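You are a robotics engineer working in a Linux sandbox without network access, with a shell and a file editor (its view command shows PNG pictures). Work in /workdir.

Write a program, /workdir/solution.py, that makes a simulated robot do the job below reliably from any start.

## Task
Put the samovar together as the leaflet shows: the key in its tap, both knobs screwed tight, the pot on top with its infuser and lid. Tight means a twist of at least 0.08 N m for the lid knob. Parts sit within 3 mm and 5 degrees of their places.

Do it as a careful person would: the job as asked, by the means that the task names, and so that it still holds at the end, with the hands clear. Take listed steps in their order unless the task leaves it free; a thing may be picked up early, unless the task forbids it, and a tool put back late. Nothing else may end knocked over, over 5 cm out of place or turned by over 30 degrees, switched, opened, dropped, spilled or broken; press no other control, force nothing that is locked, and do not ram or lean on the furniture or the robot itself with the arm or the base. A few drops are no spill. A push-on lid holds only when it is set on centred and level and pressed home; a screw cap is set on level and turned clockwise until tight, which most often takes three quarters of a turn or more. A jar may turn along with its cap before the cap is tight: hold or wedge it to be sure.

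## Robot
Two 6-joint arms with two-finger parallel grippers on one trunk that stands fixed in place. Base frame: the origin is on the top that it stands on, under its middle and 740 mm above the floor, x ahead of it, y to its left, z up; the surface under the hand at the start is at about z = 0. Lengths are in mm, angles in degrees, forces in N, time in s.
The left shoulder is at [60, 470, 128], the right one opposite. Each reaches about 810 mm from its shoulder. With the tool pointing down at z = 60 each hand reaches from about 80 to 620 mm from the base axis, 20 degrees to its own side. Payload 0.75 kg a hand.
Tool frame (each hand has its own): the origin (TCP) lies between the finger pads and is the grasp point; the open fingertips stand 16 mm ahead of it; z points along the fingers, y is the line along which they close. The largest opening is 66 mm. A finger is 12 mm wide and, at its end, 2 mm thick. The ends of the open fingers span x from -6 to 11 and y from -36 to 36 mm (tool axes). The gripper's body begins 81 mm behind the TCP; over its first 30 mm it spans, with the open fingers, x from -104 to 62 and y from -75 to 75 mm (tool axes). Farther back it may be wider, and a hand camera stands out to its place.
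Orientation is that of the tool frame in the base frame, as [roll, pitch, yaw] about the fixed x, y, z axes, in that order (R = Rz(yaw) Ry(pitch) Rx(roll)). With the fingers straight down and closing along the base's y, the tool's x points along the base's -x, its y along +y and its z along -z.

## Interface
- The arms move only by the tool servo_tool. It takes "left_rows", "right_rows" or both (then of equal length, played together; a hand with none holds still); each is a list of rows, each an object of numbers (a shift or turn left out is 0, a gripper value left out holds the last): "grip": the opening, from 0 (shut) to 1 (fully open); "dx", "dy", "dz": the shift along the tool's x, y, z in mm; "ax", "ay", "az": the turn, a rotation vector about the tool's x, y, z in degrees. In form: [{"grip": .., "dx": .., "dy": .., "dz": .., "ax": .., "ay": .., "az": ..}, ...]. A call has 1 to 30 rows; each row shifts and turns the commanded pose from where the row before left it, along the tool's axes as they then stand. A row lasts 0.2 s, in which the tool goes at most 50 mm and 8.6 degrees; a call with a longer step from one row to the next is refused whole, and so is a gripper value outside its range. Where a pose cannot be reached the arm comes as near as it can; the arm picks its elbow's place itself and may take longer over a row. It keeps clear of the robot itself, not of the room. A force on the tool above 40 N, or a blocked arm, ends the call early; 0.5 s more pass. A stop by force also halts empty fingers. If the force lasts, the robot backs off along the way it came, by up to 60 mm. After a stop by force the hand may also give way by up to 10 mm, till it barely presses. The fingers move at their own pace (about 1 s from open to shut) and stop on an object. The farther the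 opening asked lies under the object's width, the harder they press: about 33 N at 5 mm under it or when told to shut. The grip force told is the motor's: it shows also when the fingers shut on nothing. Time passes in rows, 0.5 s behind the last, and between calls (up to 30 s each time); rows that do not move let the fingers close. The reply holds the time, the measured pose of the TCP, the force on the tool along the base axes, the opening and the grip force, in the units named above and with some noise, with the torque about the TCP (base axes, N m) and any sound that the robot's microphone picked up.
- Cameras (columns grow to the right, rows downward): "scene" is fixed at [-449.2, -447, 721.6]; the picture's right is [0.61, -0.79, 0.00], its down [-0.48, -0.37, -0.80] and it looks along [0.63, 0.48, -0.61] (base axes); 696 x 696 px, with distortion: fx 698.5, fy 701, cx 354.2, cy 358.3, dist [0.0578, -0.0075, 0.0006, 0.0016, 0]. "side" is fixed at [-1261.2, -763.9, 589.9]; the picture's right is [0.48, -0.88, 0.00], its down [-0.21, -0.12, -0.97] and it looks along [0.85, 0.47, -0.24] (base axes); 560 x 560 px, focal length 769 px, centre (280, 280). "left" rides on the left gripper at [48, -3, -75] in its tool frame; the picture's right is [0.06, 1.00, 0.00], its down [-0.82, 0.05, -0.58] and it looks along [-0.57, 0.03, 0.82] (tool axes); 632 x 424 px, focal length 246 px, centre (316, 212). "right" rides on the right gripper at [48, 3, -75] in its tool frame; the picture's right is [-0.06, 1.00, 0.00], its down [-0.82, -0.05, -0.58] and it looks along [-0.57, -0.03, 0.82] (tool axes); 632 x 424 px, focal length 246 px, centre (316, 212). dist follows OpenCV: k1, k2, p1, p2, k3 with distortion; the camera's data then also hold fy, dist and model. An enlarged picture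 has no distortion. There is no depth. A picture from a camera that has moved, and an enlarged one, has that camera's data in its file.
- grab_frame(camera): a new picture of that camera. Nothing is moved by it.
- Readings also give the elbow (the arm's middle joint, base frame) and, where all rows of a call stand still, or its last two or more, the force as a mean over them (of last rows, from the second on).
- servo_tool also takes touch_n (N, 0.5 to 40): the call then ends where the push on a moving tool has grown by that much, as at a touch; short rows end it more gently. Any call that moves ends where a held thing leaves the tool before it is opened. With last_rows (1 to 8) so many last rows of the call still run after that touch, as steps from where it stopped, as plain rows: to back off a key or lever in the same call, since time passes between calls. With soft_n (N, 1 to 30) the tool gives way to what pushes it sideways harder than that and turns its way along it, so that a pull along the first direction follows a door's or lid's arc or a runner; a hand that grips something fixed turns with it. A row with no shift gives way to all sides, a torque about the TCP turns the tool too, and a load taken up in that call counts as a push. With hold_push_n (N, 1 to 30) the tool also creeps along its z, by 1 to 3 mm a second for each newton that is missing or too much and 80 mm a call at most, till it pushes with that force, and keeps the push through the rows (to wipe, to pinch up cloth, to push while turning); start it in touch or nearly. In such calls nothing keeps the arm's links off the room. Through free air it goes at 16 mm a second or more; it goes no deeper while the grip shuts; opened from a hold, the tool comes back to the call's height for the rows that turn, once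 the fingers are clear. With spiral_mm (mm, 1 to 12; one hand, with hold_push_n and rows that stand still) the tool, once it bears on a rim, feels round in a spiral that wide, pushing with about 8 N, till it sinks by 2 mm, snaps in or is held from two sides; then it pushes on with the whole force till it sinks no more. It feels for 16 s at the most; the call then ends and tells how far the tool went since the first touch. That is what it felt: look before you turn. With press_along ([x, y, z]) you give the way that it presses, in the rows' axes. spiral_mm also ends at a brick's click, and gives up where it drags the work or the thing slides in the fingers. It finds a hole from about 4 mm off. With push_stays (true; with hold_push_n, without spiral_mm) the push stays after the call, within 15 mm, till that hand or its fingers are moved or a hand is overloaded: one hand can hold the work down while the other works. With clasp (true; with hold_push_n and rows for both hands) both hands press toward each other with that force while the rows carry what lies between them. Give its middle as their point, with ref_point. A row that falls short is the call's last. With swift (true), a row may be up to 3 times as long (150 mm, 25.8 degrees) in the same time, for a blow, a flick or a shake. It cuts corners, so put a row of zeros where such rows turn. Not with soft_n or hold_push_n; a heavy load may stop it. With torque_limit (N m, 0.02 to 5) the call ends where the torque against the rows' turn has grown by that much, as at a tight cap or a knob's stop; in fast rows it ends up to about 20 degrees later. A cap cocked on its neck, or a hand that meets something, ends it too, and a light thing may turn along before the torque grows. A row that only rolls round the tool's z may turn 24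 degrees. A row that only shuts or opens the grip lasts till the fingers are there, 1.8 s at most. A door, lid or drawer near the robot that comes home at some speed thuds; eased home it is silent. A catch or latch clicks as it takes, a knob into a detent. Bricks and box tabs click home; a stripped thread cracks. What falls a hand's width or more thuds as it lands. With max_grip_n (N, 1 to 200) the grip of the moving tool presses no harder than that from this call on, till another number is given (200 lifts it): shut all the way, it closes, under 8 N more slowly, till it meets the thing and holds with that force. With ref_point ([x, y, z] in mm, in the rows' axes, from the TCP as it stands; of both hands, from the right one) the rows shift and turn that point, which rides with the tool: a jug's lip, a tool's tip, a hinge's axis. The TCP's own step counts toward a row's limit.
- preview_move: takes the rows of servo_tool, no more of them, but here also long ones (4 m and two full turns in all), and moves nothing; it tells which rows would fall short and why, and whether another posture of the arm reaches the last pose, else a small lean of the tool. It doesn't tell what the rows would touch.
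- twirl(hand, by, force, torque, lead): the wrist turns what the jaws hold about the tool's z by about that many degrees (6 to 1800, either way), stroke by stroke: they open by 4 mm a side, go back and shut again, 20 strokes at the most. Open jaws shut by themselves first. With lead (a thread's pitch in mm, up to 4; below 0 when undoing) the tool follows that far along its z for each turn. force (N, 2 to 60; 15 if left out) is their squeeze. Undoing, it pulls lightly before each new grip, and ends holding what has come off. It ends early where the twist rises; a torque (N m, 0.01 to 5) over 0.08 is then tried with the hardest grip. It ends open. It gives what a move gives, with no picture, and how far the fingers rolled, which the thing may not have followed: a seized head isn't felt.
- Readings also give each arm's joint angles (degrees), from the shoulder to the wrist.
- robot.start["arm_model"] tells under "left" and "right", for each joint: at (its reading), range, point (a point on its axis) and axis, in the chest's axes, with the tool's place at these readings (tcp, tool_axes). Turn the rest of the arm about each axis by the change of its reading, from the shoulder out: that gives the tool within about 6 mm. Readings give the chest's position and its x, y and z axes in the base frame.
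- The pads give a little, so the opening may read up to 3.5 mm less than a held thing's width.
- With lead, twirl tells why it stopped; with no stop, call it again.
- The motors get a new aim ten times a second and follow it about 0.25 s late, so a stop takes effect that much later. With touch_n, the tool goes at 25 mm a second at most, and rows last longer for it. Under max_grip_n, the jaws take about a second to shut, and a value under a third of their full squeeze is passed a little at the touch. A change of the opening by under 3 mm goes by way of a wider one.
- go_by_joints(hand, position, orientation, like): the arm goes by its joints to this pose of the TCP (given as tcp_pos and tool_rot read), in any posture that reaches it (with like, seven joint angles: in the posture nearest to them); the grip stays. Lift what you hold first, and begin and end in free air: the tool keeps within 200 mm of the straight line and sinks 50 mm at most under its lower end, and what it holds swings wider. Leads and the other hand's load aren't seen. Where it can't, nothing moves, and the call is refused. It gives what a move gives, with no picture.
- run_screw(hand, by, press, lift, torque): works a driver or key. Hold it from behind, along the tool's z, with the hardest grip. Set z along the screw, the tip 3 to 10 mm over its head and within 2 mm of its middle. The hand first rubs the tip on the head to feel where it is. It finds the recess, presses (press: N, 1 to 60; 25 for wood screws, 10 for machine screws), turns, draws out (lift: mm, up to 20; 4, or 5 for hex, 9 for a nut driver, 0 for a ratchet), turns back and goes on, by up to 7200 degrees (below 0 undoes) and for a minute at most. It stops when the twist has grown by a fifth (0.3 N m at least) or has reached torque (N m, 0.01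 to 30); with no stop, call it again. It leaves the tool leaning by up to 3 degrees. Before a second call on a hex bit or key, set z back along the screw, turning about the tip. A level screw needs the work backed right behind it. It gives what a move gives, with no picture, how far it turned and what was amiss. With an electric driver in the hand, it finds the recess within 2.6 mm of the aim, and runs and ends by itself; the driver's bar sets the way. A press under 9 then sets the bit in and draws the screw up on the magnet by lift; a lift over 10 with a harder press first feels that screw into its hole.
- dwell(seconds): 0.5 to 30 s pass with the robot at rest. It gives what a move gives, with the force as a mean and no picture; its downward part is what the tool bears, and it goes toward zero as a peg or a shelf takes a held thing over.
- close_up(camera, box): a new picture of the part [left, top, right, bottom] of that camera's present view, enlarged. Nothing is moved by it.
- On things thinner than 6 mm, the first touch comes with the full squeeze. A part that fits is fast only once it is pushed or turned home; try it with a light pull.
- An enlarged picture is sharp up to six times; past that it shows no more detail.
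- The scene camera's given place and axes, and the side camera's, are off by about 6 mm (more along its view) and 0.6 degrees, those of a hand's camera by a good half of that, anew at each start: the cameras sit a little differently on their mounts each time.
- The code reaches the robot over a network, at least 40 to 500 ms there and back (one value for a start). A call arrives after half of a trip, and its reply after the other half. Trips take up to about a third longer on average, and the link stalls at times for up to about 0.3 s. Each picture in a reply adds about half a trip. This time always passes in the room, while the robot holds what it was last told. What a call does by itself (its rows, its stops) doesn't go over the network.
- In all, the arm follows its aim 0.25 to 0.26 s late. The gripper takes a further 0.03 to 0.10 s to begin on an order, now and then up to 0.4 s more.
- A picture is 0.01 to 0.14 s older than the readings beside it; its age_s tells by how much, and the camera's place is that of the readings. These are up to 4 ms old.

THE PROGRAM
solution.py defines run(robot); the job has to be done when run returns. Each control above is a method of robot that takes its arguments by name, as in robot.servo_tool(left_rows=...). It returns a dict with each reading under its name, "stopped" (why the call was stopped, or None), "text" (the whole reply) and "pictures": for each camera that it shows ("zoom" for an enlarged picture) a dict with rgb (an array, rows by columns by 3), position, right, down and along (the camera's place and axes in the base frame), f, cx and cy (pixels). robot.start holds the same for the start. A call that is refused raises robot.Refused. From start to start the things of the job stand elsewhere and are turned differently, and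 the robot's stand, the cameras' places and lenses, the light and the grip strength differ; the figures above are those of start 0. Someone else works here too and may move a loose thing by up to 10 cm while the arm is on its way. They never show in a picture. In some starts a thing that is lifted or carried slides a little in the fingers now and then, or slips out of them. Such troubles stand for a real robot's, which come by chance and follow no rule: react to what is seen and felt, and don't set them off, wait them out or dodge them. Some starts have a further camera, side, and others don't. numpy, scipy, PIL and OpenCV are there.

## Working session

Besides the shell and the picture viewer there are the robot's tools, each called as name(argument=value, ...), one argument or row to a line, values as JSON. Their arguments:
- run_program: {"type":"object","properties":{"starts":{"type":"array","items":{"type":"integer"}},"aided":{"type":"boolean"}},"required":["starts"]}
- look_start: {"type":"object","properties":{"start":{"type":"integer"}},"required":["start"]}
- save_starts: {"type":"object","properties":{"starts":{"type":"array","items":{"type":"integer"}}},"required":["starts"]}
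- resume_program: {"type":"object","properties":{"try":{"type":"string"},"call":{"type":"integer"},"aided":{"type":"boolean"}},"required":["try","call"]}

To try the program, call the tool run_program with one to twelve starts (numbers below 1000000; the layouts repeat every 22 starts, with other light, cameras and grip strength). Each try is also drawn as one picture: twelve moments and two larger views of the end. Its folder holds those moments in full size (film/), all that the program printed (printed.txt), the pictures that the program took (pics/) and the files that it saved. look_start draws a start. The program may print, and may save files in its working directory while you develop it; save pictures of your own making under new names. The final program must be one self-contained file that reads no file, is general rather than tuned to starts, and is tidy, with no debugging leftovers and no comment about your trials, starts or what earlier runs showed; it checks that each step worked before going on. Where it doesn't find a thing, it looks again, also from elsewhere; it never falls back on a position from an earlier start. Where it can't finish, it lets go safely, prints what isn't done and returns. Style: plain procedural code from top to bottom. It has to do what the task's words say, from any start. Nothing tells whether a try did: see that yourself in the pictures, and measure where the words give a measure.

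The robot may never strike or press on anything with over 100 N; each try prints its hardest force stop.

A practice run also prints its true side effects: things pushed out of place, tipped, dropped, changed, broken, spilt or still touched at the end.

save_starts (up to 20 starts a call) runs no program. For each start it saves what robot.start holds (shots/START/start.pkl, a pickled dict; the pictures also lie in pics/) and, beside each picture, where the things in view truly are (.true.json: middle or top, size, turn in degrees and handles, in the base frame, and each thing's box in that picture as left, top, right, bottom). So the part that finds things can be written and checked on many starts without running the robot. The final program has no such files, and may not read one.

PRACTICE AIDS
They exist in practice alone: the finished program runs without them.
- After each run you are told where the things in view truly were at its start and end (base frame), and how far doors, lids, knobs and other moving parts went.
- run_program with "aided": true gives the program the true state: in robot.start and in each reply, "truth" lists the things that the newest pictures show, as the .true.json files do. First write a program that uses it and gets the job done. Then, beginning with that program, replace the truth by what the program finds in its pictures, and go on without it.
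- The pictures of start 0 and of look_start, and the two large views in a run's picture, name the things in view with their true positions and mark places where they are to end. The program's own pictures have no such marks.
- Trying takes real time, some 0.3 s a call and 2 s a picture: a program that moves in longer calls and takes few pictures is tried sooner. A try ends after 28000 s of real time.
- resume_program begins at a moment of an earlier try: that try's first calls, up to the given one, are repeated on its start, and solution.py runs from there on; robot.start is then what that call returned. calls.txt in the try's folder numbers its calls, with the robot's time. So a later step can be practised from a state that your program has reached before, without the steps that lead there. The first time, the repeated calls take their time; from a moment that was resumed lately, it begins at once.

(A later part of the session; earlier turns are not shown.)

```bash
cd /workdir; cat p/3_outline.py p/4_belief.py
```

```text
# ---------------------------------------------------------------- outlines in a picture
# An edge point is a row: place (3), direction along the edge (3), outward normal (3), weight.

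def line_points(a, b, normal, step):
    count = int(round(np.linalg.norm(b - a) / step))
    share = (np.arange(count) + 0.5) / max(count, 1)
    return np.c_[a + share[:, None] * (b - a), np.tile(np.r_[unit(b - a), normal, 1], (count, 1))]


def lathe_edges(solid, eye, step):
    profile = solid['profile']
    run = np.diff(profile, axis=0)
    normals = unit(np.c_[run[:, 1], -run[:, 0]])
    away, bearing = np.hypot(*eye[:2]), np.arctan2(eye[1], eye[0])
    rows = []
    for i, (r, z) in enumerate(profile):
        if r < 0.1 or (i == len(run) and np.allclose(profile[0], profile[-1])):
            continue
        count = int(np.clip(2 * np.pi * r / step, 12, 240))
        angle = (np.arange(count) + 0.5) * 2 * np.pi / count
        sides = normals[i - 1], normals[i % len(run)]
        before, after = [n[0] * (away * np.cos(angle) - r) + n[1] * (eye[2] - z) > 0 for n in sides]
        weight = np.where(before != after, 1.0, solid['crease'][i] * (before & after))
        n, c, s, one = unit(sum(sides)), np.cos(angle + bearing), np.sin(angle + bearing), np.ones(count)
        rows.append(np.c_[r * c, r * s, z * one, -s, c, 0 * one, n[0] * c, n[0] * s, n[1] * one, weight][weight > 0])
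    for a, b, n in zip(profile, profile[1:], normals):
        grazing = (a @ n - n[1] * eye[2]) / (n[0] * away + 1e-12)
        if abs(grazing) < 1:
            for angle in (bearing + np.arccos(grazing), bearing - np.arccos(grazing)):
                plane = np.array([(np.cos(angle), np.sin(angle), 0), (0, 0, 1)])
                rows.append(line_points(a @ plane, b @ plane, n @ plane, step))
    return rows


def solid_edges(solid, eye, step):
    if 'profile' in solid:
        return lathe_edges(solid, eye, step)
    if 'lines' in solid:
        return [line_points(a, b, np.zeros(3), step) for a, b in solid['lines']]
    normals = solid['planes'][:, :3]
    front = normals @ eye + solid['planes'][:, 3] > 0
    return [line_points(solid['corners'][a], solid['corners'][b], unit(normals[f] + normals[g]), step)
            for a, b, f, g in solid['ridges'] if front[f] != front[g]]


def hides(solid, points, eye):
    """Which points the solid hides from the eye; both are given in the solid's frame."""
    rays = eye - points
    if 'lines' in solid:
        return np.zeros(len(points), bool)
    if 'planes' in solid:
        slope = rays @ solid['planes'][:, :3].T + 1e-12
        t = -(points @ solid['planes'][:, :3].T + solid['planes'][:, 3]) / slope
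        return np.where(slope < 0, t, 0).max(1, initial=0) < np.where(slope > 0, t, 1).min(1, initial=1)
    corner, run = solid['profile'][:-1], np.diff(solid['profile'], axis=0)
    nr, nz = unit(np.c_[run[:, 1], -run[:, 0]]).T
    level = corner[:, 0] * nr + corner[:, 1] * nz
    u, v = level - nz * points[:, 2:], -nz * rays[:, 2:]
    a = nr ** 2 * (rays[:, :2] ** 2).sum(1)[:, None] - v * v + 1e-12
    b = nr ** 2 * (points[:, :2] * rays[:, :2]).sum(1)[:, None] - u * v
    c = nr ** 2 * (points[:, :2] ** 2).sum(1)[:, None] - u * u
    root = np.sqrt(np.maximum(b * b - a * c, 0))
    hit = np.zeros(len(points), bool)
    for t in ((root - b) / a, (-root - b) / a):
        r = np.hypot(points[:, :1] + t * rays[:, :1], points[:, 1:2] + t * rays[:, 1:2])
        z = points[:, 2:] + t * rays[:, 2:]
        share = ((r - corner[:, 0]) * run[:, 0] + (z - corner[:, 1]) * run[:, 1]) / (run ** 2).sum(1)
        hit |= ((t > 0) & (t < 1) & (share >= 0) & (share <= 1) & (abs(r * nr + z * nz - level) < 0.01)).any(1)
    return hit


def pixel(picture, points):
    return points[..., :2] / np.maximum(points[..., 2:], 1e-3) * picture['f'] + (picture['cx'], picture['cy'])


def in_view(picture, points, screens):
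    """Which points (camera frame) lie in the picture and behind none of the (shape, pose) screens."""
    at = pixel(picture, points)
    seen = (points[:, 2] > 10) & (at > 3).all(1) & (at < np.array(picture['rgb'].shape[1::-1]) - 3).all(1)
    for shape, T in screens:
        for solid in shape:
            back = inv(T @ solid['frame'])
            seen[seen] = ~hides(solid, moved(back, points[seen]), back[:3, 3])
    return seen


def outline(picture, shape, T, screens=(), spacing=5):
    """Visible edge points of a shape at the pose T in the camera frame: places, directions, weights."""
    rows = [np.zeros((0, 10))]
    for solid in shape:
        frame = solid['frame']
        eye = inv(T @ frame)[:3, 3]
        middle = (0, 0, solid['profile'][:, 1].mean() if 'profile' in solid else 0)
        for edge in solid_edges(solid, eye, spacing * np.linalg.norm(eye - middle) / picture['f']):
            rows.append(np.c_[moved(frame, edge[:, :3]), edge[:, 3:6] @ frame[:3, :3].T,
                              edge[:, 6:9] @ frame[:3, :3].T, edge[:, 9] * solid['weight']])
    edges = np.vstack(rows)
    edges = edges[in_view(picture, moved(T, edges[:, :3] + 0.2 * edges[:, 6:9]), [(shape, T), *screens])]
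    return edges[:, :3], edges[:, 3:6], edges[:, 9]


def project_edges(picture, T, points, directions):
    """Pixels and normals of edge points, and how far a twist of the shape shifts them along the normals."""
    seen = moved(T, points)
    at = pixel(picture, seen)
    along = unit(pixel(picture, seen + 0.05 * directions @ T[:3, :3].T) - at)
    normal = np.c_[-along[:, 1], along[:, 0]]
    slope = np.c_[normal, -(normal * seen[:, :2]).sum(1) / seen[:, 2]] * picture['f'] / seen[:, 2:] @ T[:3, :3]
    return at, normal, np.c_[slope, np.radians(np.cross(points, slope))]


def reduced(picture, factor):
    """The picture made smaller, with the logarithm of its colours."""
    rgb = cv2.resize(picture['rgb'], None, fx=1 / factor, fy=1 / factor, interpolation=cv2.INTER_AREA)
    return dict(rgb=rgb, log=np.log(rgb.astype(np.float32) + 25), f=picture['f'] / factor,
                cx=picture['cx'] / factor, cy=picture['cy'] / factor)


def edges_across(picture, at, normal, reach):
    """Offsets and strengths (0 to 1) of the picture's edges on short lines across the outline."""
    steps = np.arange(-reach - 4, reach + 5)[:, None]
    colours = 0
    for aside in range(-2, 3):
        line = (at[:, None] - 0.5 + aside * normal[:, None, ::-1] * (1, -1) + steps * normal[:, None]).astype('f4')
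        colours += cv2.remap(picture['log'], line, None, cv2.INTER_LINEAR, borderMode=cv2.BORDER_REPLICATE) / 5
    slope = np.linalg.norm(gaussian_filter1d(colours, 0.9, axis=1, order=1), axis=2)[:, 4:-4]
    before, here, after = slope[:, :-2], slope[:, 1:-1], slope[:, 2:]
    peak = (here > before) & (here >= after)
    height = peak * np.maximum(here - 0.6 * gaussian_filter1d(slope, 3, axis=1)[:, 1:-1] - 0.002, 0)
    offset = np.arange(1 - reach, reach) + peak * 0.5 * (before - after) / np.minimum(before - 2 * here + after, -1e-9)
    return offset, height / (height + 0.015)


def best_twist(strength, slopes, gain, doubt, blur, prior, so_far):
    """Evolves random twists toward the one that lays the outline on the strongest edges."""
    rng = np.random.default_rng(0)
    twists = rng.multivariate_normal(np.zeros(6), doubt, 1200, check_valid='ignore')
    some = rng.permutation(len(gain))[:400]
    strength, slopes, gain = strength[some], slopes[some], gain[some] * len(gain) / len(some)
    middle = strength.shape[1] // 2
    while blur > 0.7:
        soft = strength.copy()
        for k in range(1, min(int(2.5 * blur) + 1, middle)):
            fade = np.exp(-0.5 * (k / blur) ** 2)
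            soft[:, k:] = np.maximum(soft[:, k:], fade * strength[:, :-k])
            soft[:, :-k] = np.maximum(soft[:, :-k], fade * strength[:, k:])
        soft[:, [0, -1]] = 0
        for _ in range(2):
            column = np.clip(np.rint(twists @ slopes.T).astype(int) + middle, 0, 2 * middle)
            total = twists + so_far
            merit = soft[np.arange(len(some)), column] @ gain - 0.5 * (total @ prior * total).sum(1)
            best = twists[np.argsort(-merit)[:120]]
            a, b, c = best[rng.integers(120, size=(3, 1080))]
            twists = np.r_[best, a + (b - c) * rng.uniform(0.1, 0.6, (1080, 1))]
        blur *= 0.7
    return twists[0]


def fit(picture, shape, T, doubt, screens, search=None):
    """Fits a shape expected at T (camera frame) with the covariance doubt, from coarse to fine.

    Returns the twist from T to the fit, its covariance and the share of the outline found.
    """
    prior = np.linalg.inv(doubt)
    search = doubt if search is None else np.linalg.inv(prior + np.linalg.inv(search))
    twist, sharp_rounds = np.zeros(6), 0
    for _ in range(6):
        now = twisted(T, twist)
        points, directions, weight = outline(picture, shape, now, screens)
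        if len(points) < 15:
            return np.zeros(6), doubt, 0.0
        slopes = project_edges(picture, now, points, directions)[2]
        stray = np.sqrt((slopes @ search * slopes).sum(1).mean())
        factor = int(np.clip(stray / 7, 1, 4))
        small, stray = reduced(picture, factor), stray / factor
        at, normal, slopes = project_edges(small, now, points, directions)
        offset, strength = edges_across(small, at, normal, int(np.clip(3 * stray + 4, 6, 60)))
        gain = weight * min(1, 150 / weight.sum())
        step = np.zeros(6)
        if stray > 1.2:
            step = best_twist(strength, slopes, gain, search, max(stray / 3, 1), prior, twist)
        for blur in (1.5, 1.2, 1, 0.8, 0.8, 0.8, 0.8):
            miss = offset - (slopes @ step)[:, None]
            match = strength * np.exp(-0.5 * (miss / blur) ** 2)
            trust = 4 * gain / (match.sum(1) + 0.1)
            known = (slopes.T * trust * match.sum(1)) @ slopes + prior
            step += np.linalg.solve(known, slopes.T @ (trust * (match * miss).sum(1)) - prior @ (twist + step))
        twist = between(T, twisted(now, step))
        sharp_rounds += factor == 1
        if sharp_rounds > 1 and stray < 3:
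            break
        search = np.linalg.inv(known) + search * min(0.15, (2.5 / stray) ** 2) * (stray > 4)
    return twist, np.linalg.inv(known), weight @ match.max(1) / weight.sum()


# ---------------------------------------------------------------- the arms' geometry

LINKS = (0, 305.9, 300, 0, 199.75, 0)
AXES = np.eye(3)[[2, 1, 1, 2, 1, 2]]
LOWEST = np.array([-125, -86, 14, -150, 14, -168])
HIGHEST = np.array([125, 76, 160, 150, 121, 168])


def arm_frames(arm, joints):
    """The frames of the six joints by the readings; the last is the tool's."""
    frames, T = [], pose(arm['shoulder'])
    for angle, axis, length in zip(joints, AXES, LINKS):
        frames.append(T @ pose(turn=angle * axis))
        T = frames[-1] @ pose((0, 0, length))
    return frames


def arm_slopes(frames):
    """Twist of the tool for one degree of each joint."""
    back = inv(frames[-1])
    return np.array([adjoint(back @ frame)[:, 3:] @ axis for frame, axis in zip(frames, AXES)]).T


def arm_joints(arm, T):
    """Joint angles, with elbow and wrist up, that bring the tool to T or stretch toward it."""
    upper, fore = LINKS[1:3]
    x, y, z = T[:3, 3] - LINKS[4] * T[:3, 2] - arm['shoulder']
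    elbow = np.arccos(min(1, (x * x + y * y + z * z - upper ** 2 - fore ** 2) / (2 * upper * fore)))
    shoulder = np.arctan2(np.hypot(x, y), z) - np.arctan2(fore * np.sin(elbow), upper + fore * np.cos(elbow))
    waist, shoulder, elbow = np.degrees([np.arctan2(y, x), shoulder, elbow])
    R = (rot((0, 0, waist)) @ rot((0, shoulder + elbow, 0))).T @ T[:3, :3]
    wrist = np.arctan2(R[1, 2], R[0, 2]), np.arccos(np.clip(R[2, 2], -1, 1)), np.arctan2(R[2, 1], -R[2, 0])
    return np.r_[waist, shoulder, elbow, np.degrees(wrist)]


def read_tool(reply, hand):
    turn = Rotation.from_euler('xyz', reply[hand + '_tool_rot'], degrees=True).as_rotvec(degrees=True)
    return pose(reply[hand + '_tcp_pos'], turn)


def read_camera(picture):
    axes = Rotation.from_matrix(np.array([picture['right'], picture['down'], picture['along']]).T)
    return pose(picture['position'], axes.as_rotvec(degrees=True))


# ---------------------------------------------------------------- what is known, and how well
# Each thing has a pose in its parent's frame and six entries in one common covariance.
# A hand's six entries are the errors of its joint readings.

THINGS = list(PARTS) + [hand + role for hand in HANDS for role in ('', ' stand', ' camera')]
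PLAY = spread(0.25, 0.12, 0.2, 0.6, 0.6, 1.2)  # what a push on the hand may change in the joints, unread
SLOT = {name: slice(6 * i, 6 * i + 6) for i, name in enumerate(THINGS)}


def new_cell(robot):
    cell = dict(robot=robot, reply=robot.start, pose={}, parent={}, doubt=np.zeros((6 * len(THINGS),) * 2),
                lost={}, emptied=[], failed=[], task=None, width=0, share=1, mishaps=0)
    for hand in HANDS:
        tool = read_tool(robot.start, hand)
        shoulder = np.add(robot.start['arm_model'][hand]['point'][1], robot.start['chest position'])
        arm = cell[hand] = dict(shoulder=shoulder, command=tool, error=np.zeros(6), way=np.zeros(6),
                                gap=robot.start[hand + '_finger_gap'], measured=False,
                                mount=inv(tool) @ read_camera(robot.start['pictures'][hand]))
        arm['joints'] = arm_joints(arm, tool)
        loosen(cell, hand, spread(1.5, 1.2, 1.5, 2.5, 2.2, 2.2))
        base = adjoint(pose(shoulder))
        set_thing(cell, hand + ' stand', None, pose(), base @ spread(3, 3, 3, 0.7, 0.7, 0.3) @ base.T)
        set_thing(cell, hand + ' camera', hand, arm['mount'], spread(2.6, 2.6, 5, 0.35, 0.35, 0.35))
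    return cell


def set_thing(cell, name, parent, T, doubt):
    cell['pose'][name], cell['parent'][name] = T, parent
    cell['doubt'][SLOT[name]] = 0
    cell['doubt'][:, SLOT[name]] = 0
    loosen(cell, name, doubt)


def loosen(cell, name, doubt):
    cell['doubt'][SLOT[name], SLOT[name]] += doubt


def locate(cell, name):
    """Pose of a thing over the table, and its twist for a change of each entry of the filter."""
    if name is None:
        return pose(), np.zeros((6, len(cell['doubt'])))
    if name in HANDS:
        frames = arm_frames(cell[name], cell[name]['joints'] + cell[name]['error'])
        parent, T, own = name + ' stand', frames[-1], arm_slopes(frames)
    else:
        parent, T, own = cell['parent'][name], cell['pose'][name], np.eye(6)
    above, slopes = locate(cell, parent)
    slopes = adjoint(inv(T)) @ slopes
    slopes[:, SLOT[name]] += own
    return above @ T, slopes


def where(cell, name):
    return locate(cell, name)[0]


def relative(cell, origin, name):
    """Like locate, but in the frame of another thing."""
    (A, a_slopes), (B, b_slopes) = locate(cell, origin), locate(cell, name)
    return inv(A) @ B, b_slopes - adjoint(inv(B) @ A) @ a_slopes


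def hand_over(cell, name, parent, doubt):
    """Makes a thing ride with another parent from where it is now."""
    T, slopes = relative(cell, parent, name)
    change = np.eye(len(cell['doubt']))
    change[SLOT[name]] = slopes
    cell['doubt'] = change @ cell['doubt'] @ change.T
    cell['pose'][name], cell['parent'][name] = T, parent
    loosen(cell, name, doubt)


def learn(cell, slopes, expected, twist, left):
    """Kalman update: a pose with the covariance expected was found off by twist, with the covariance left."""
    gain = cell['doubt'] @ slopes.T @ np.linalg.inv(expected)
    doubt = cell['doubt'] - gain @ (expected - left) @ gain.T
    cell['doubt'] = (doubt + doubt.T) / 2
    change = gain @ twist
    for name in cell['pose']:
        cell['pose'][name] = twisted(cell['pose'][name], change[SLOT[name]])
    for hand in HANDS:
        cell[hand]['error'] += change[SLOT[hand]]


def note_joints(cell, hand, T):
    """Takes in a reading of the tool; play and sag make the errors drift as the joints move."""
    joints = arm_joints(cell[hand], T)
    travel = np.abs(joints - cell[hand]['joints'])
    loosen(cell, hand, np.diag((np.minimum(travel, 1) * 0.0008 + travel * 0.0003) * (1, 1, 1, 2, 2, 5)))
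    cell[hand]['joints'] = joints


def is_known(cell, name):
    return name is None or name in HANDS or (name in cell['pose'] and is_known(cell, cell['parent'][name]))


def parts_known(cell):
    return [name for name in PARTS if is_known(cell, name)]


def rides_on(cell, name, carrier):
    while name is not None and name != carrier:
        name = cell['parent'].get(name)
    return name == carrier
```

```bash
cd /workdir; cat p/5_seeing.py
```

```text
# ---------------------------------------------------------------- seeing

GOOD_FIT, SURE_FIT = 0.34, 0.52  # shares of an outline that lie on edges


def photo(cell, hand, middle=None, radius=0):
    """A picture from a hand camera: the whole view, or a close-up of a ball (camera frame)."""
    if middle is None:
        picture = cell['robot'].grab_frame(camera=hand)['pictures'][hand]
    else:
        whole = cell['robot'].start['pictures'][hand]
        size = np.array(whole['rgb'].shape[1::-1])
        depth = max(middle[2], 30)
        share = radius * whole['f'] * max(np.linalg.norm(middle), 30) / depth ** 2 / (size[1] / 2)
        half = np.clip(share, 1 / 6, 1) * size / 2
        centre = np.clip(pixel(whole, middle), half, size - half)
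        box = [int(round(v)) for v in (*(centre - half), *(centre + half))]
        picture = cell['robot'].close_up(camera=hand, box=box)['pictures']['zoom']
    note_joints(cell, hand, read_camera(picture) @ inv(cell[hand]['mount']))
    return picture


def in_holder(cell, name):
    """Whether a part is the key standing in its holder."""
    if name != 'key' or cell['parent'][name] is not None or lean(cell['pose'][name]) > FALLEN:
        return False
    return 'holder' not in cell['pose'] or bool(np.hypot(*between(where(cell, 'holder'), where(cell, name))[:2]) < 14)


def shape_of(cell, name):
    return PARTS[name]['shape'] + [HOLDER] * in_holder(cell, name)


def screens_for(cell, hand, name):
    """The hands and the other parts, as (shape, pose) in a camera's frame."""
    view = inv(where(cell, hand + ' camera'))
    screens = [(hand_solids(cell[h]['gap']), view @ where(cell, h)) for h in HANDS]
    for other in parts_known(cell):
        if other != name and {other, name} not in ({'tap', 'body'}, {'key', 'holder'}):
            screens.append((shape_of(cell, other), view @ where(cell, other)))
    if name == 'tap':
        screens.append((PARTS['body']['shape'][:1], view @ where(cell, 'body')))
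    return screens


def sight_doubt(T, middle, across, along, turn):
    """Covariance of a twist of T: across and along the line of sight to a point, and a turn about that point."""
    sight = unit(inv(T)[:3, 3] - middle)
    doubt = np.eye(6) * turn ** 2
    doubt[:3, :3] = across ** 2 * np.eye(3) + along ** 2 * np.outer(sight, sight)
    return adjoint(pose(middle)) @ doubt @ adjoint(pose(middle)).T


def middle_of(name):
    """Middle and radius of a ball round the main outline of a part."""
    radii, heights = PARTS[name]['shape'][0]['profile'].T
    top = max([heights.max()] + [bulk[4] for bulk in PARTS[name]['bulk']])
    wide = max([radii.max()] + [np.hypot(x, y) + r for x, y, r, _, _ in PARTS[name]['bulk']])
    return np.array([0, 0, (heights.min() + top) / 2]), max(wide, (top - heights.min()) / 2)


def match_part(cell, hand, picture, name, search=None):
    """Fits a part where it is expected. Returns the share found and the arguments for learn."""
    T, slopes = relative(cell, hand + ' camera', name)
    middle = middle_of(name)[0]
    distance, vague = np.linalg.norm(moved(T, middle)), 0.15 / PARTS[name]['size']
    model = sight_doubt(T, middle, 0.15 + 0.001 * distance, distance * (0.002 + vague), 0.15 + np.degrees(vague))
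    expected = slopes @ cell['doubt'] @ slopes.T + model
    twist, left, share = fit(picture, shape_of(cell, name), T, expected, screens_for(cell, hand, name), search)
    return share, (slopes, expected, twist, left)


def held_doubt(name, scale):
    """Covariance of a part's sliding and swinging about the point where it is held."""
    about = adjoint(pose(PARTS[name].get('grip', (0, 0, 0))))
    return scale ** 2 * about @ spread(1, 1, 1, 2, 2, 2 if PARTS[name]['symmetry'] else 0.01) @ about.T


def share_visible(cell, hand, name):
    """How much of a part's outline a hand camera should see."""
    whole = cell['robot'].start['pictures'][hand]
    T = relative(cell, hand + ' camera', name)[0]
    shape = shape_of(cell, name)
    endless = dict(whole, rgb=np.broadcast_to(0, (4000, 4000, 3)), cx=2000, cy=2000)
    seen = outline(whole, shape, T, screens_for(cell, hand, name), 2)[2].sum()
    return seen / max(outline(endless, shape, T, (), 2)[2].sum(), 1)


def close_up(cell, hand, name):
    """A picture of a part, with room for the doubt about its place."""
    T, slopes = relative(cell, hand + ' camera', name)
    middle, radius = middle_of(name)
    stray = np.sqrt(np.trace((slopes @ cell['doubt'] @ slopes.T)[:3, :3]))
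    return photo(cell, hand, moved(T, middle), max(radius + 2 * stray + 5, 55))


def look(cell, hand, name, enough=0.3):
    """Measures a part in a close-up: True if seen as expected, False if not there, None if out of sight."""
    visible = share_visible(cell, hand, name)
    if visible < enough:
        return None
    picture = close_up(cell, hand, name)
    share, finding = match_part(cell, hand, picture, name)
    if share < SURE_FIT and (visible > 0.4 or share < GOOD_FIT):
        doubt = cell['doubt'].copy()
        loosen(cell, hand, PLAY)
        loosen(cell, name, held_doubt(name, 1.2) if name != 'body' else spread(1.2, 1.2, 0, 0, 0, 2))
        wider = match_part(cell, hand, picture, name)
        if wider[0] > share + 0.1:
            share, finding = wider
        else:
            cell['doubt'] = doubt
    if share > GOOD_FIT:
        learn(cell, *finding)
    return bool(share > GOOD_FIT)


def measure_load(cell, hand, name):
    """Measures the part in the hand; if it fits worse than before, it may have slid or swung. False if not seen."""
    loosen(cell, name, held_doubt(name, 0.3))
    picture, pad = close_up(cell, hand, name), np.array(PARTS[name]['pad'])
    T, doubt, up, trials = cell['pose'][name], cell['doubt'], where(cell, hand)[2, :3], []
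    changes = [(pose(), 0), (pose(), 1.5), (pose(), 4)]
    changes += [(pose(pad, (0, swing, 0)) @ pose(-pad), 3) for swing in (-15, 15, -30, 30, -48, 48)]
    changes += [(pose(rise * up + (aside, 0, 0)), 3) for rise in (-8, 0, 7, 12, 17) for aside in (-6, 0, 6)]
    for change, slide in changes:
        cell['pose'][name], cell['doubt'] = change @ T, doubt.copy()
        loosen(cell, name, held_doubt(name, slide))
        share, finding = match_part(cell, hand, picture, name)
        merit = share - 0.07 * (slide > 0) - 0.005 * slide - 0.0005 * np.linalg.norm(between(pose(), change))
        trials.append((merit, share, finding, cell['pose'][name], cell['doubt']))
        if trials[0][1] > cell['share'] - 0.05:
            break
    _, share, finding, cell['pose'][name], cell['doubt'] = max(trials, key=lambda trial: trial[0])
    if share > GOOD_FIT:
        learn(cell, *finding)
        cell['share'] = max(share, SURE_FIT + 0.02)
    return bool(share > GOOD_FIT)


def look_at_fingers(cell, hand):
    """Measures how the camera sits on the hand."""
    picture = photo(cell, hand, moved(inv(cell[hand]['mount']), (0, 0, -5)), 48)
    T, slopes = relative(cell, hand + ' camera', hand)
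    expected = slopes @ cell['doubt'] @ slopes.T + spread(0.15, 0.1, 0.2, 0.2, 0.2, 0.2)
    twist, left, share = fit(picture, finger_edges(cell[hand]['gap']), T, expected, ())
    if share > 0.7:
        learn(cell, slopes, expected, twist, left)
    return share > 0.7


def colour_masks(picture):
    r, g, b = cv2.GaussianBlur(picture['rgb'], (0, 0), 0.8).astype(float).transpose(2, 0, 1) + 1
    most, least = np.max([r, g, b], 0), np.min([r, g, b], 0)
    green = (g > 1.04 * r) & (g > 1.02 * b)
    return dict(green=green, brass=(b < 0.6 * g) & (g < 1.15 * r), blue=b > 1.1 * r,
                white=(least > 0.6 * most) & (most > 95) & ~green, grey=(least > 0.55 * most) & (g < 1.1 * r),
                dark=(most < 110) & (least > 0.5 * most) & (g < 1.1 * r))


def sample(image, at):
    size = np.array(image.shape[1::-1])
    column, row = np.moveaxis(np.clip(at, 0, size - 1).astype(int), -1, 0)
    return image[row, column]


def ring(radius, height, count=12):
    angle = np.arange(count) * 2 * np.pi / count
    return np.c_[radius * np.cos(angle), radius * np.sin(angle), np.full(count, height)]


def corners_of(name):
    """Points that span a part."""
    return np.vstack([moved(solid['frame'], np.vstack([ring(r, z, 24) for r, z in solid['profile']])
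                            if 'profile' in solid else solid['corners']) for solid in PARTS[name]['shape']])


def resting(name, T, spot, corners):
    """The pose T shifted so that the part's middle is over a spot and the lowest of the corners level with it."""
    return pose(np.subtract(spot, (*moved(T, middle_of(name)[0])[:2], moved(T, corners)[:, 2].min()))) @ T


def ways_to_rest(cell, name):
    """The poses over the table's origin to search for: upright and, once a part has been lost, fallen over."""
    poses = [pose((0, 0, dict(body=0, key=HOLDER_FLOOR).get(name, TRAY_FLOOR)))]
    if name in cell['lost']:
        corners = corners_of(name)
        poses += [resting(name, pose(turn=(0, 0, turn)) @ pose(turn=(tilt, 0, 0)), (0, 0, TRAY_FLOOR / 2), corners)
                  for tilt in PARTS[name]['lies'] for turn in range(0, 360, 15 if 30 < abs(tilt) < 180 else 45)]
    return poses


def paint_share(picture, masks, name, T, shifts, free):
    """For a part at T (camera frame) with each of the shifts, the share of its paint that has the right colour."""
    shares = []
    for colour, radius, height in PARTS[name]['paint']:
        points = moved(T, shifts[:, None] + ring(radius, height))
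        seen = sample(free, pixel(picture, points)) & (points[..., 2] > 30)
        shares.append((sample(masks[colour], pixel(picture, points)) & seen).sum(1) / np.maximum(seen.sum(1), 8))
    return shares


def edge_maps(picture):
    """For eight directions, how near each pixel is to an edge across that direction."""
    smooth = cv2.GaussianBlur(reduced(picture, 1)['log'], (0, 0), 1)
    dx, dy = cv2.Sobel(smooth, -1, 1, 0) / 8, cv2.Sobel(smooth, -1, 0, 1) / 8
    slopes = np.array([np.linalg.norm(dx * np.cos(a) + dy * np.sin(a), axis=2) for a in np.arange(8) * np.pi / 8])
    maps = []
    for slope in slopes:
        edge = slope / (slope + 0.04) * (slope > 0.9 * slopes.max(0))
        near = cv2.GaussianBlur(cv2.dilate(edge.astype('f4'), np.ones((3, 3))), (0, 0), 1)
        maps.append(near - 0.7 * cv2.GaussianBlur(near, (0, 0), 6))
    return np.dstack(maps)


def edge_share(picture, maps, shape, T, screens, shifts):
    """How well the outline lies on edges when the shape is shifted by each of the shifts."""
    points, directions, weight = outline(picture, shape, T, screens, 3)
    normal = project_edges(picture, T, points, directions)[1]
    way = np.rint(np.arctan2(normal[:, 1], normal[:, 0]) * 8 / np.pi).astype(int) % 8
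    near = sample(maps, pixel(picture, moved(T, shifts[:, None] + points)))
    return near[:, np.arange(len(way)), way] @ weight / (weight.sum() + 10)


def is_taken(cell, name, places):
    """Which places (x, y) on the table belong to the robot or to another part."""
    taken = [((0, 0), 65)] + [(cell[hand]['shoulder'][:2], 65) for hand in HANDS]
    taken += [(where(cell, other)[:2, 3], 0.8 * (PARTS[name]['size'] + PARTS[other]['size']))
              for other in parts_known(cell)
              if other != name and cell['parent'][other] is None and {other, name} != {'key', 'holder'}]
    return np.any([np.linalg.norm(places - middle, axis=1) < radius for middle, radius in taken], 0)


def likely_poses(cell, hand, picture, name, squares):
    """Poses at which a picture may show the part on these 40 mm squares of the table, the likeliest first."""
    view, screens = inv(where(cell, hand + ' camera')), screens_for(cell, hand, name)
    rows, columns = np.indices(picture['rgb'].shape[:2])
    rays = np.c_[columns.ravel() - picture['cx'], rows.ravel() - picture['cy'], np.full(rows.size, picture['f'])]
    free = in_view(picture, rays * 150 / picture['f'], screens[HANDS.index(hand):][:1]).reshape(rows.shape)
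    masks, maps, rests = colour_masks(picture), edge_maps(picture), ways_to_rest(cell, name)
    shape = PARTS[name]['shape']
    core = [solid for solid in shape if 'profile' in solid and not solid['frame'][:3, 3].any()]
    core += [HOLDER] * (name == 'key' and 'holder' not in cell['pose'])
    grid = np.array([(x, y, 0) for x in np.arange(-19, 20, 2) for y in np.arange(-19, 20, 2)], float)
    found = []
    for x, y in squares:
        if np.linalg.norm(moved(view, (x, y, 0))) > 254 + 3 * PARTS[name]['size']:
            continue
        steps = grid[~is_taken(cell, name, grid[:, :2] + (x, y))]
        for rest in rests:
            T, shifts = view @ pose((x, y, 0)) @ rest, steps @ rest[:3, :3]
            shares = paint_share(picture, masks, name, T, shifts, free)
            solids, share = (shape, shares[0]) if lean(rest) else (core, np.min(shares, 0))
            good = share > 0.55
            if good.any():
                merit = edge_share(picture, maps, solids, T, screens, shifts[good]) * share[good]
                found.append((merit.max(), pose(steps[good][merit.argmax()] + (x, y, 0)) @ rest))
    return [T for merit, T in sorted(found, key=lambda item: -item[0]) if merit > 0.04]


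def three_apart(poses, measure, least):
    """The first three poses that differ by at least so much in a measure."""
    kept = []
    for T in poses:
        if len(kept) < 3 and all(np.linalg.norm(measure(T) - measure(other)) > least for other in kept):
            kept.append(T)
    return kept


def likely_headings(cell, hand, picture, name, search):
    """Poses of a part, its round core fitted first, at which the rest of it lies best on edges."""
    T, screens = relative(cell, hand + ' camera', name)[0], screens_for(cell, hand, name)
    shape = shape_of(cell, name)
    rest = [solid for solid in shape if 'profile' not in solid or solid['frame'][:3, 3].any()]
    core = [solid for solid in shape if all(solid is not other for other in rest)]
    if name != 'key':
        T = twisted(T, fit(picture, core, T, search, screens)[0])
    small = reduced(picture, 2)
    maps, turns = edge_maps(small), np.arange(0, PARTS[name]['symmetry'], 4)
    merit = np.array([edge_share(small, maps, rest, twisted(T, (0, 0, 0, 0, 0, turn)), screens + [(core, T)],
                                 np.zeros((1, 3)))[0] for turn in turns])
    merit[(merit < np.roll(merit, 1)) | (merit < np.roll(merit, -1))] = -1
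    return turns[np.argsort(-merit)[:3]]


def suppose(cell, hand, name, guess):
    """Enters a guessed pose of a loose part, and returns how widely to search round it."""
    middle = middle_of(name)[0]
    set_thing(cell, name, None, guess, spread(40, 40, 0.3, 0.05, 0.05, 8 if PARTS[name]['symmetry'] else 0.01))
    if lean(guess):
        level = adjoint(inv(guess) @ pose(moved(guess, middle)))
        set_thing(cell, name, None, guess, level @ spread(40, 40, 4, 8, 8, 8) @ level.T)
    elif name != 'body' and not in_holder(cell, name):
        loosen(cell, name, spread(0, 0, 5 if name == 'key' else 3, 0, 0, 0))
    turn = 7 if lean(guess) else 3
    T = relative(cell, hand + ' camera', name)[0]
    return sight_doubt(T, middle, 2.5, 0.04 * np.linalg.norm(moved(T, middle)), turn) + spread(0, 0, 0, 0, 0, 4)


def confirm(cell, hand, name, guess):
    """Takes a close-up of a likely pose, and keeps the part there if it fits well; in doubt, as upright."""
    middle, radius = middle_of(name)
    seen = moved(inv(where(cell, hand + ' camera')) @ guess, middle)
    picture, guesses = photo(cell, hand, seen, max(radius + 15, 55)), [guess]
    if name in cell['lost']:
        small = reduced(picture, max(picture['f'] / seen[2] / 1.6, 1))
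        poses = likely_poses(cell, hand, small, name, [moved(guess, middle)[:2]]) + guesses
        guesses = [T for T in poses if not lean(T)][:1] + three_apart(filter(lean, poses), lambda T: T[:3, :3], 0.7)
    if PARTS[name]['symmetry'] and not lean(guesses[0]):
        turns = likely_headings(cell, hand, picture, name, suppose(cell, hand, name, guesses[0]))
        guesses[:1] = [guesses[0] @ pose(turn=(0, 0, turn)) for turn in turns]
    trials = []
    for guess in guesses:
        share, finding = match_part(cell, hand, picture, name, suppose(cell, hand, name, guess))
        T = relative(cell, hand + ' camera', name)[0]
        length = outline(picture, shape_of(cell, name), T, screens_for(cell, hand, name))[2].sum()
        trials.append(((share - 0.3) * length, share, finding, guess))
    trials.sort(key=lambda trial: -trial[0])
    _, share, finding, guess = next((t for t in trials if not lean(t[3]) and t[1] > trials[0][1] - 0.07), trials[0])
    suppose(cell, hand, name, guess)
    if share < (SURE_FIT if PARTS[name]['size'] < 20 else GOOD_FIT + 0.07) or share_visible(cell, hand, name) < 0.6:
        forget(cell, name)
        return False
    learn(cell, *finding)
    if name != 'body' and not in_holder(cell, name):
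        rest_on_floor(cell, hand, picture, name)
    return True


def rest_on_floor(cell, hand, picture, name):
    """Tells by the colour round a part whether it rests on a tray or on the table."""
    T, slopes = locate(cell, name)
    corners = moved(T, corners_of(name))
    foot = corners[corners[:, 2].argmin()]
    points = ring(PARTS[name]['size'] + 5, foot[2], 36) + moved(T, middle_of(name)[0]) * (1, 1, 0)
    points = moved(inv(where(cell, hand + ' camera')), points)
    points = points[in_view(picture, points, screens_for(cell, hand, None))]
    green = sample(colour_masks(picture)['green'], pixel(picture, points)).sum() / max(len(points), 1)
    slopes = (adjoint(pose(-foot) @ T) @ slopes)[2:3]
    expected = slopes @ cell['doubt'] @ slopes.T + (0.3 if lean(T) < 2 else 1.5) ** 2
    learn(cell, slopes, expected, np.array([TRAY_FLOOR * (green > 0.3) - foot[2]]), np.zeros((1, 1)))


def forget(cell, name):
    del cell['pose'][name], cell['parent'][name]


def lose(cell, name):
    """Gives up the pose of a part that has gone or fallen, but keeps where to look first."""
    cell['lost'][name] = where(cell, name)[:2, 3]
    forget(cell, name)
```

```bash
cd /workdir; cat p/6_moving.py
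```

```text
# ---------------------------------------------------------------- keeping clear

FULL_GAP = 66.3
# Upright cylinders round the trunk, and the fence that keeps the hands off the standing leaflet.
TRUNK = [(0, 0, 55, 0, 60), (0, 0, 42, 60, 120), (-25, 0, 40, 120, 250), (-75, 0, 55, 250, 800)]
FENCE_X, FENCE_SLOPE, FENCE_TOP = 365, 0.35, 280


def finger_points(gap):
    sections = [(z, -1.4 - 0.36 * (16 - z), 8.2 + 0.2 * (16 - z), 0.1 * (16 - z), 2.4 + 0.43 * (16 - z))
                for z in (16, 8, 0, -10, -22, -35, -50, -65)]
    return np.array([(x, side * (gap / 2 + y), z) for z, x0, x1, y0, y1 in sections
                     for x in (x0, (x0 + x1) / 2, x1) for y in (y0, y1) for side in (1, -1)])


HAND_POINTS = np.array([(x, y, z) for x in (-45, -10, 30, 62) for y in (-75, -38, 0, 38, 75) for z in (-81, -125)]
                       + [(x, y, z) for x in (-104, -75) for y in (-35, 0, 35) for z in (-81, -125)]
                       + [(x, y, -66) for x in (40, 60) for y in (-12, 12)], float)


def link_points(frames):
    """Middles of balls, 40 mm in radius, that cover the upper arm, the forearm and the wrist."""
    shoulder, elbow, wrist, tool = [frames[i][:3, 3] for i in (1, 2, 4, 5)]
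    return np.r_[np.linspace(shoulder, elbow, 7), np.linspace(elbow, wrist, 7)[1:], [0.7 * wrist + 0.3 * tool]]


def bulk_at(name, T):
    if lean(T) > FALLEN:
        corners, middle = moved(T, corners_of(name)), moved(T, middle_of(name)[0])[:2]
        return [(*middle, np.linalg.norm(corners[:, :2] - middle, axis=1).max(), *np.sort(corners[:, 2])[[0, -1]])]
    return [(*moved(T, (x, y, foot))[:2], r, T[2, 3] + foot, T[2, 3] + top)
            for x, y, r, foot, top in PARTS[name]['bulk']]


def obstacles(cell, hand, but=()):
    """Upright cylinders round all that a hand has to avoid."""
    found = TRUNK + [(*cell[h]['shoulder'][:2], 90, 0, 130) for h in HANDS]
    for name in parts_known(cell):
        if name not in but and not rides_on(cell, name, hand):
            found += bulk_at(name, where(cell, name))
    if 'body' not in cell['pose']:
        found.append((250, 0, 150, 0, 190))
    other = cell[OTHER[hand]]
    frames = arm_frames(other, other['joints'])
    found += [(x, y, 50, z - 50, z + 50) for x, y, z in link_points(frames)[3:]]
    points = moved(frames[-1], np.r_[HAND_POINTS[::3], finger_points(other['gap'])[::12]])
    return np.array(found + [(x, y, 28, z - 28, z + 28) for x, y, z in points])


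def room_round(points, cylinders):
    """Least distance from the points to the cylinders, the table and the fence."""
    x, y, z = points.T[:, :, None]
    aside = np.hypot(x - cylinders[:, 0], y - cylinders[:, 1]) - cylinders[:, 2]
    above = np.maximum(cylinders[:, 3] - z, z - cylinders[:, 4])
    apart = np.hypot(np.maximum(aside, 0), np.maximum(above, 0)) + np.minimum(np.maximum(aside, above), 0)
    fence = np.max([FENCE_X + FENCE_SLOPE * z - x, z - FENCE_TOP, -y], 0)
    return min(apart.min(initial=1e3), z.min() - TRAY_FLOOR, fence.min())


def held_points(cell, hand):
    """Points round what the hand holds, in the tool's frame."""
    rings = [moved(cell['pose'][name], ring(r, z, 16) + (x, y, 0))
             for name in parts_known(cell) if cell['parent'][name] == hand
             for x, y, r, foot, top in PARTS[name]['bulk'] for z in (foot, top)]
    return np.vstack([np.zeros((0, 3)), *rings])


def joints_for(cell, hand, T):
    """The joint readings at which the tool truly is at T."""
    return arm_joints(cell[hand], inv(cell['pose'][hand + ' stand']) @ T) - cell[hand]['error']


def ease(cell, hand, joints):
    """How far, in degrees, a posture is from the joints' limits and from where the waist must swing."""
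    reach = LINKS[1] * np.sin(np.radians(joints[1])) + LINKS[2] * np.sin(np.radians(joints[1] + joints[2]))
    return min((joints - LOWEST).min(), (HIGHEST - joints).min(), (reach - 65) / 3)


def room(cell, hand, joints, points, cylinders):
    """Clearance of the arm, the hand and further points that ride with the tool."""
    frames = [cell['pose'][hand + ' stand'] @ frame for frame in arm_frames(cell[hand], joints + cell[hand]['error'])]
    links, body = link_points(frames), moved(frames[-1], np.r_[HAND_POINTS, points])
    own = (np.linalg.norm(body[:, None] - links[:5], axis=2) - (82, 70, 60, 55, 55)).min()
    foot = np.linalg.norm(arm_frames(cell[hand], joints)[-1][:2, 3] - cell[hand]['shoulder'][:2]) - 106
    return min(room_round(body, cylinders), room_round(links[5:], cylinders) - 40, own, foot)


# ---------------------------------------------------------------- moving

SLACK = np.array([0.15, 1.0, 0.4, 0.15, 0.2, 0.15])  # what a joint's command loses where it turns back


def note_reply(cell, reply):
    cell['reply'] = reply
    for hand in HANDS:
        note_joints(cell, hand, read_tool(reply, hand))
        cell[hand]['gap'] = reply[hand + '_finger_gap']


def drive(cell, hand, postures, **options):
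    """Commands the arm through these joint readings, one a row; True if a torque limit ended it."""
    arm = cell[hand]
    for first in range(0, len(postures), 30):
        rows, command = [], arm['command']
        for joints in postures[first:first + 30]:
            T = arm_frames(arm, joints)[-1]
            rows.append(dict(zip(('dx', 'dy', 'dz', 'ax', 'ay', 'az'), between(command, T).tolist())))
            arm['way'] = np.clip(arm['way'] + 2 * (joints - arm_joints(arm, command)) / SLACK, -1, 1)
            command = T
        reply = cell['robot'].servo_tool(**{hand + '_rows': rows}, **options)
        note_reply(cell, reply)
        arm['command'] = command
        if reply['stopped'] or 'out of reach' in reply['text']:
            arm['command'] = read_tool(reply, hand)
            if 'torque_limit' in options and 'torque' in (reply['stopped'] or ''):
                return True
            if reply['stopped'] or np.linalg.norm(between(arm['command'], arm_frames(arm, postures[-1])[-1])) > 15:
                raise RuntimeError(reply['stopped'] or 'a pose was out of reach')
            break
    return False


def set_gap(cell, hand, gap):
    rows = [dict(grip=float(np.clip(gap / FULL_GAP, 0, 1))), {}]
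    note_reply(cell, cell['robot'].servo_tool(**{hand + '_rows': rows}))


def paced(arm, corners, speed):
    """Postures, one a row, along straight stretches in joint space, easing in and out."""
    fine = np.vstack([np.linspace(a, b, 30) for a, b in zip(corners, corners[1:])])
    tools = [arm_frames(arm, joints)[-1] for joints in fine]
    steps = np.array([between(A, B) for A, B in zip(tools, tools[1:])])
    cost = np.max([np.linalg.norm(steps[:, :3], axis=1) / speed, np.linalg.norm(steps[:, 3:], axis=1) / 7,
                   abs(np.diff(fine, axis=0)).max(1) / 9], 0)
    done = np.r_[0, np.cumsum(cost + 1e-9)]
    count = int(done[-1]) + 4
    pace = np.minimum(np.minimum(np.arange(count) + 1, count - np.arange(count)), 3)
    marks = np.cumsum(pace) / pace.sum() * done[-1]
    return list(np.array([np.interp(marks, done, column) for column in fine.T]).T)


def find_route(cell, hand, goal):
    """The shortest chain of clear stretches in joint space to a tool pose, by way of raised and random postures."""
    arm, cylinders, rng = cell[hand], obstacles(cell, hand), np.random.default_rng(0)
    points = np.r_[finger_points(arm['gap']), held_points(cell, hand)]
    ends = arm['joints'], joints_for(cell, hand, goal)
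    end_room = [room(cell, hand, joints, points, cylinders) for joints in ends]

    def is_free(joints):
        wanted = min([22] + [space - 2 + abs(joints - end).max() for space, end in zip(end_room, ends)])
        return room(cell, hand, joints, points, cylinders) >= wanted

    @cache
    def is_clear(a, b):
        return all(map(is_free, np.linspace(nodes[a], nodes[b], int(abs(nodes[b] - nodes[a]).max() / 2.5) + 2)[1:]))

    nodes = [joints_for(cell, hand, pose((0, 0, up)) @ T) for up in (20, 40, 80, 130, 200)
             for T in (where(cell, hand), goal)]
    nodes += list(np.linspace(*ends, 300) + rng.normal(0, 1, (300, 6)) * (20, 25, 25, 15, 25, 15))
    nodes = np.array([*ends, *(joints for joints in nodes if ease(cell, hand, joints) > -3 and is_free(joints))])
    lengths = np.linalg.norm((nodes[:, None] - nodes) * (2, 2, 2, 1, 1, 0.5), axis=2) + 15
    for _ in range(1500):
        before, chain = dijkstra(lengths, indices=0, return_predecessors=True)[1], [1]
        while chain[0] > 0:
            chain.insert(0, before[chain[0]])
        if chain[0] < 0:
            break
        blocked = next((stretch for stretch in zip(chain, chain[1:]) if not is_clear(*stretch)), None)
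        if blocked is None:
            return nodes[chain]
        lengths[blocked] = np.inf
    raise RuntimeError('no clear way')


def travel(cell, hand, goal):
    """Goes to a tool pose through free air, more slowly with a load."""
    arm, route = cell[hand], find_route(cell, hand, goal)
    route[0] = arm_joints(arm, arm['command'])
    drive(cell, hand, paced(arm, route, 25 if len(held_points(cell, hand)) else 40) + [route[-1]] * 3)


def slack_for(arm, step):
    """What must be added to a step of the joints' commands to overcome their friction."""
    return SLACK / 2 * (np.sign(step) - arm['way']) * np.minimum(abs(step) / 0.2, 1)


def glide(cell, hand, goal, speed=8):
    """Goes straight toward a tool pose as far as the arm reaches, keeping the command's lead over the joints."""
    arm, T = cell[hand], where(cell, hand)
    twist = between(T, goal)
    count = int(max(np.linalg.norm(twist[:3]) / speed, np.linalg.norm(twist[3:]) / 3)) + 1
    path = [joints_for(cell, hand, twisted(T, twist * (k + 1) / count)) for k in range(count)]
    least = min(ease(cell, hand, arm['joints']) - 1, -3)
    path = list(takewhile(lambda joints: ease(cell, hand, joints) > least, path)) or [arm['joints']]
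    lead = arm_joints(arm, arm['command']) - arm['joints'] + slack_for(arm, path[-1] - arm['joints'])
    drive(cell, hand, [joints + lead for joints in path + path[-1:] * 2])


def steer(cell, hand, miss, point):
    """One small step that moves a frame riding with the tool by a twist, sparing joints that would turn back."""
    arm = cell[hand]
    weight = np.array([1, 1, 1, 1.5, 1.5, 1.2])
    slopes = weight[:, None] * (adjoint(inv(point)) @ arm_slopes(arm_frames(arm, arm['joints'] + arm['error'])))
    damping = np.full(6, 0.3)
    for _ in range(2):
        step = np.linalg.solve(slopes.T @ slopes + np.diag(damping), slopes.T @ (weight * miss))
        damping = 0.3 + 3 * (SLACK * (np.sign(step) - arm['way'])) ** 2
    step, before = step * (abs(step) > 0.025), arm['joints']
    drive(cell, hand, [arm_joints(arm, arm['command']) + np.clip(step + slack_for(arm, step), -2.5, 2.5)] * 3)
    arm['way'] = np.where((arm['joints'] - before) * np.sign(step) > 0.08, np.sign(step), arm['way'])


def settle(cell, hand, goal, point, within=0.6, along=1.5):
    """Steers till a frame riding with the tool is at the goal; along its z it may be farther off."""
    for _ in range(10):
        miss = between(where(cell, hand) @ point, goal)
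        if np.hypot(*miss[:2]) < within and abs(miss[2]) < along and np.linalg.norm(miss[3:]) < 1.2:
            return
        miss[2] -= np.clip(miss[2], -along / 2, along / 2)
        steer(cell, hand, 0.75 * miss, point)


def vantage(cell, hand, target, distance, sights, bearing=0, keep_off=()):
    """A free tool pose whose camera sees a point past the fingers, as near to the wishes as can be.

    sights are angles from straight down, the best first; bearing turns the view away from the arm's own line.
    """
    arm, cylinders = cell[hand], np.array([*obstacles(cell, hand), *keep_off])
    points = np.r_[finger_points(FULL_GAP), held_points(cell, hand)]
    outward = np.degrees(np.arctan2(*(np.asarray(target) - arm['shoulder'])[1::-1]))
    best, best_merit = None, -np.inf
    for rank, sight in enumerate(sights):
        for aside in range(-90, 91, 15):
            for farther in (0, 30, 60):
                spot_in_tool = arm['mount'][:3, 3] + (distance + farther) * rot((0, -12, 0))[:, 2]
                T = pointing(target, outward + bearing + aside, sight - 12) @ pose(-spot_in_tool)
                joints = joints_for(cell, hand, T)
                margin = min(ease(cell, hand, joints) - 2, room(cell, hand, joints, points, cylinders) - 25)
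                merit = min(margin, 10) - 4 * rank - abs(aside) / 6 - farther / 6
                if margin > 0 and merit > best_merit:
                    best, best_merit = T, merit
    return best


def park(cell, hand):
    goal = pointing((210, 300 * SIDE[hand], 260), -48 * SIDE[hand], 0)
    if abs(joints_for(cell, hand, goal) - cell[hand]['joints']).max() > 4:
        travel(cell, hand, goal)
```

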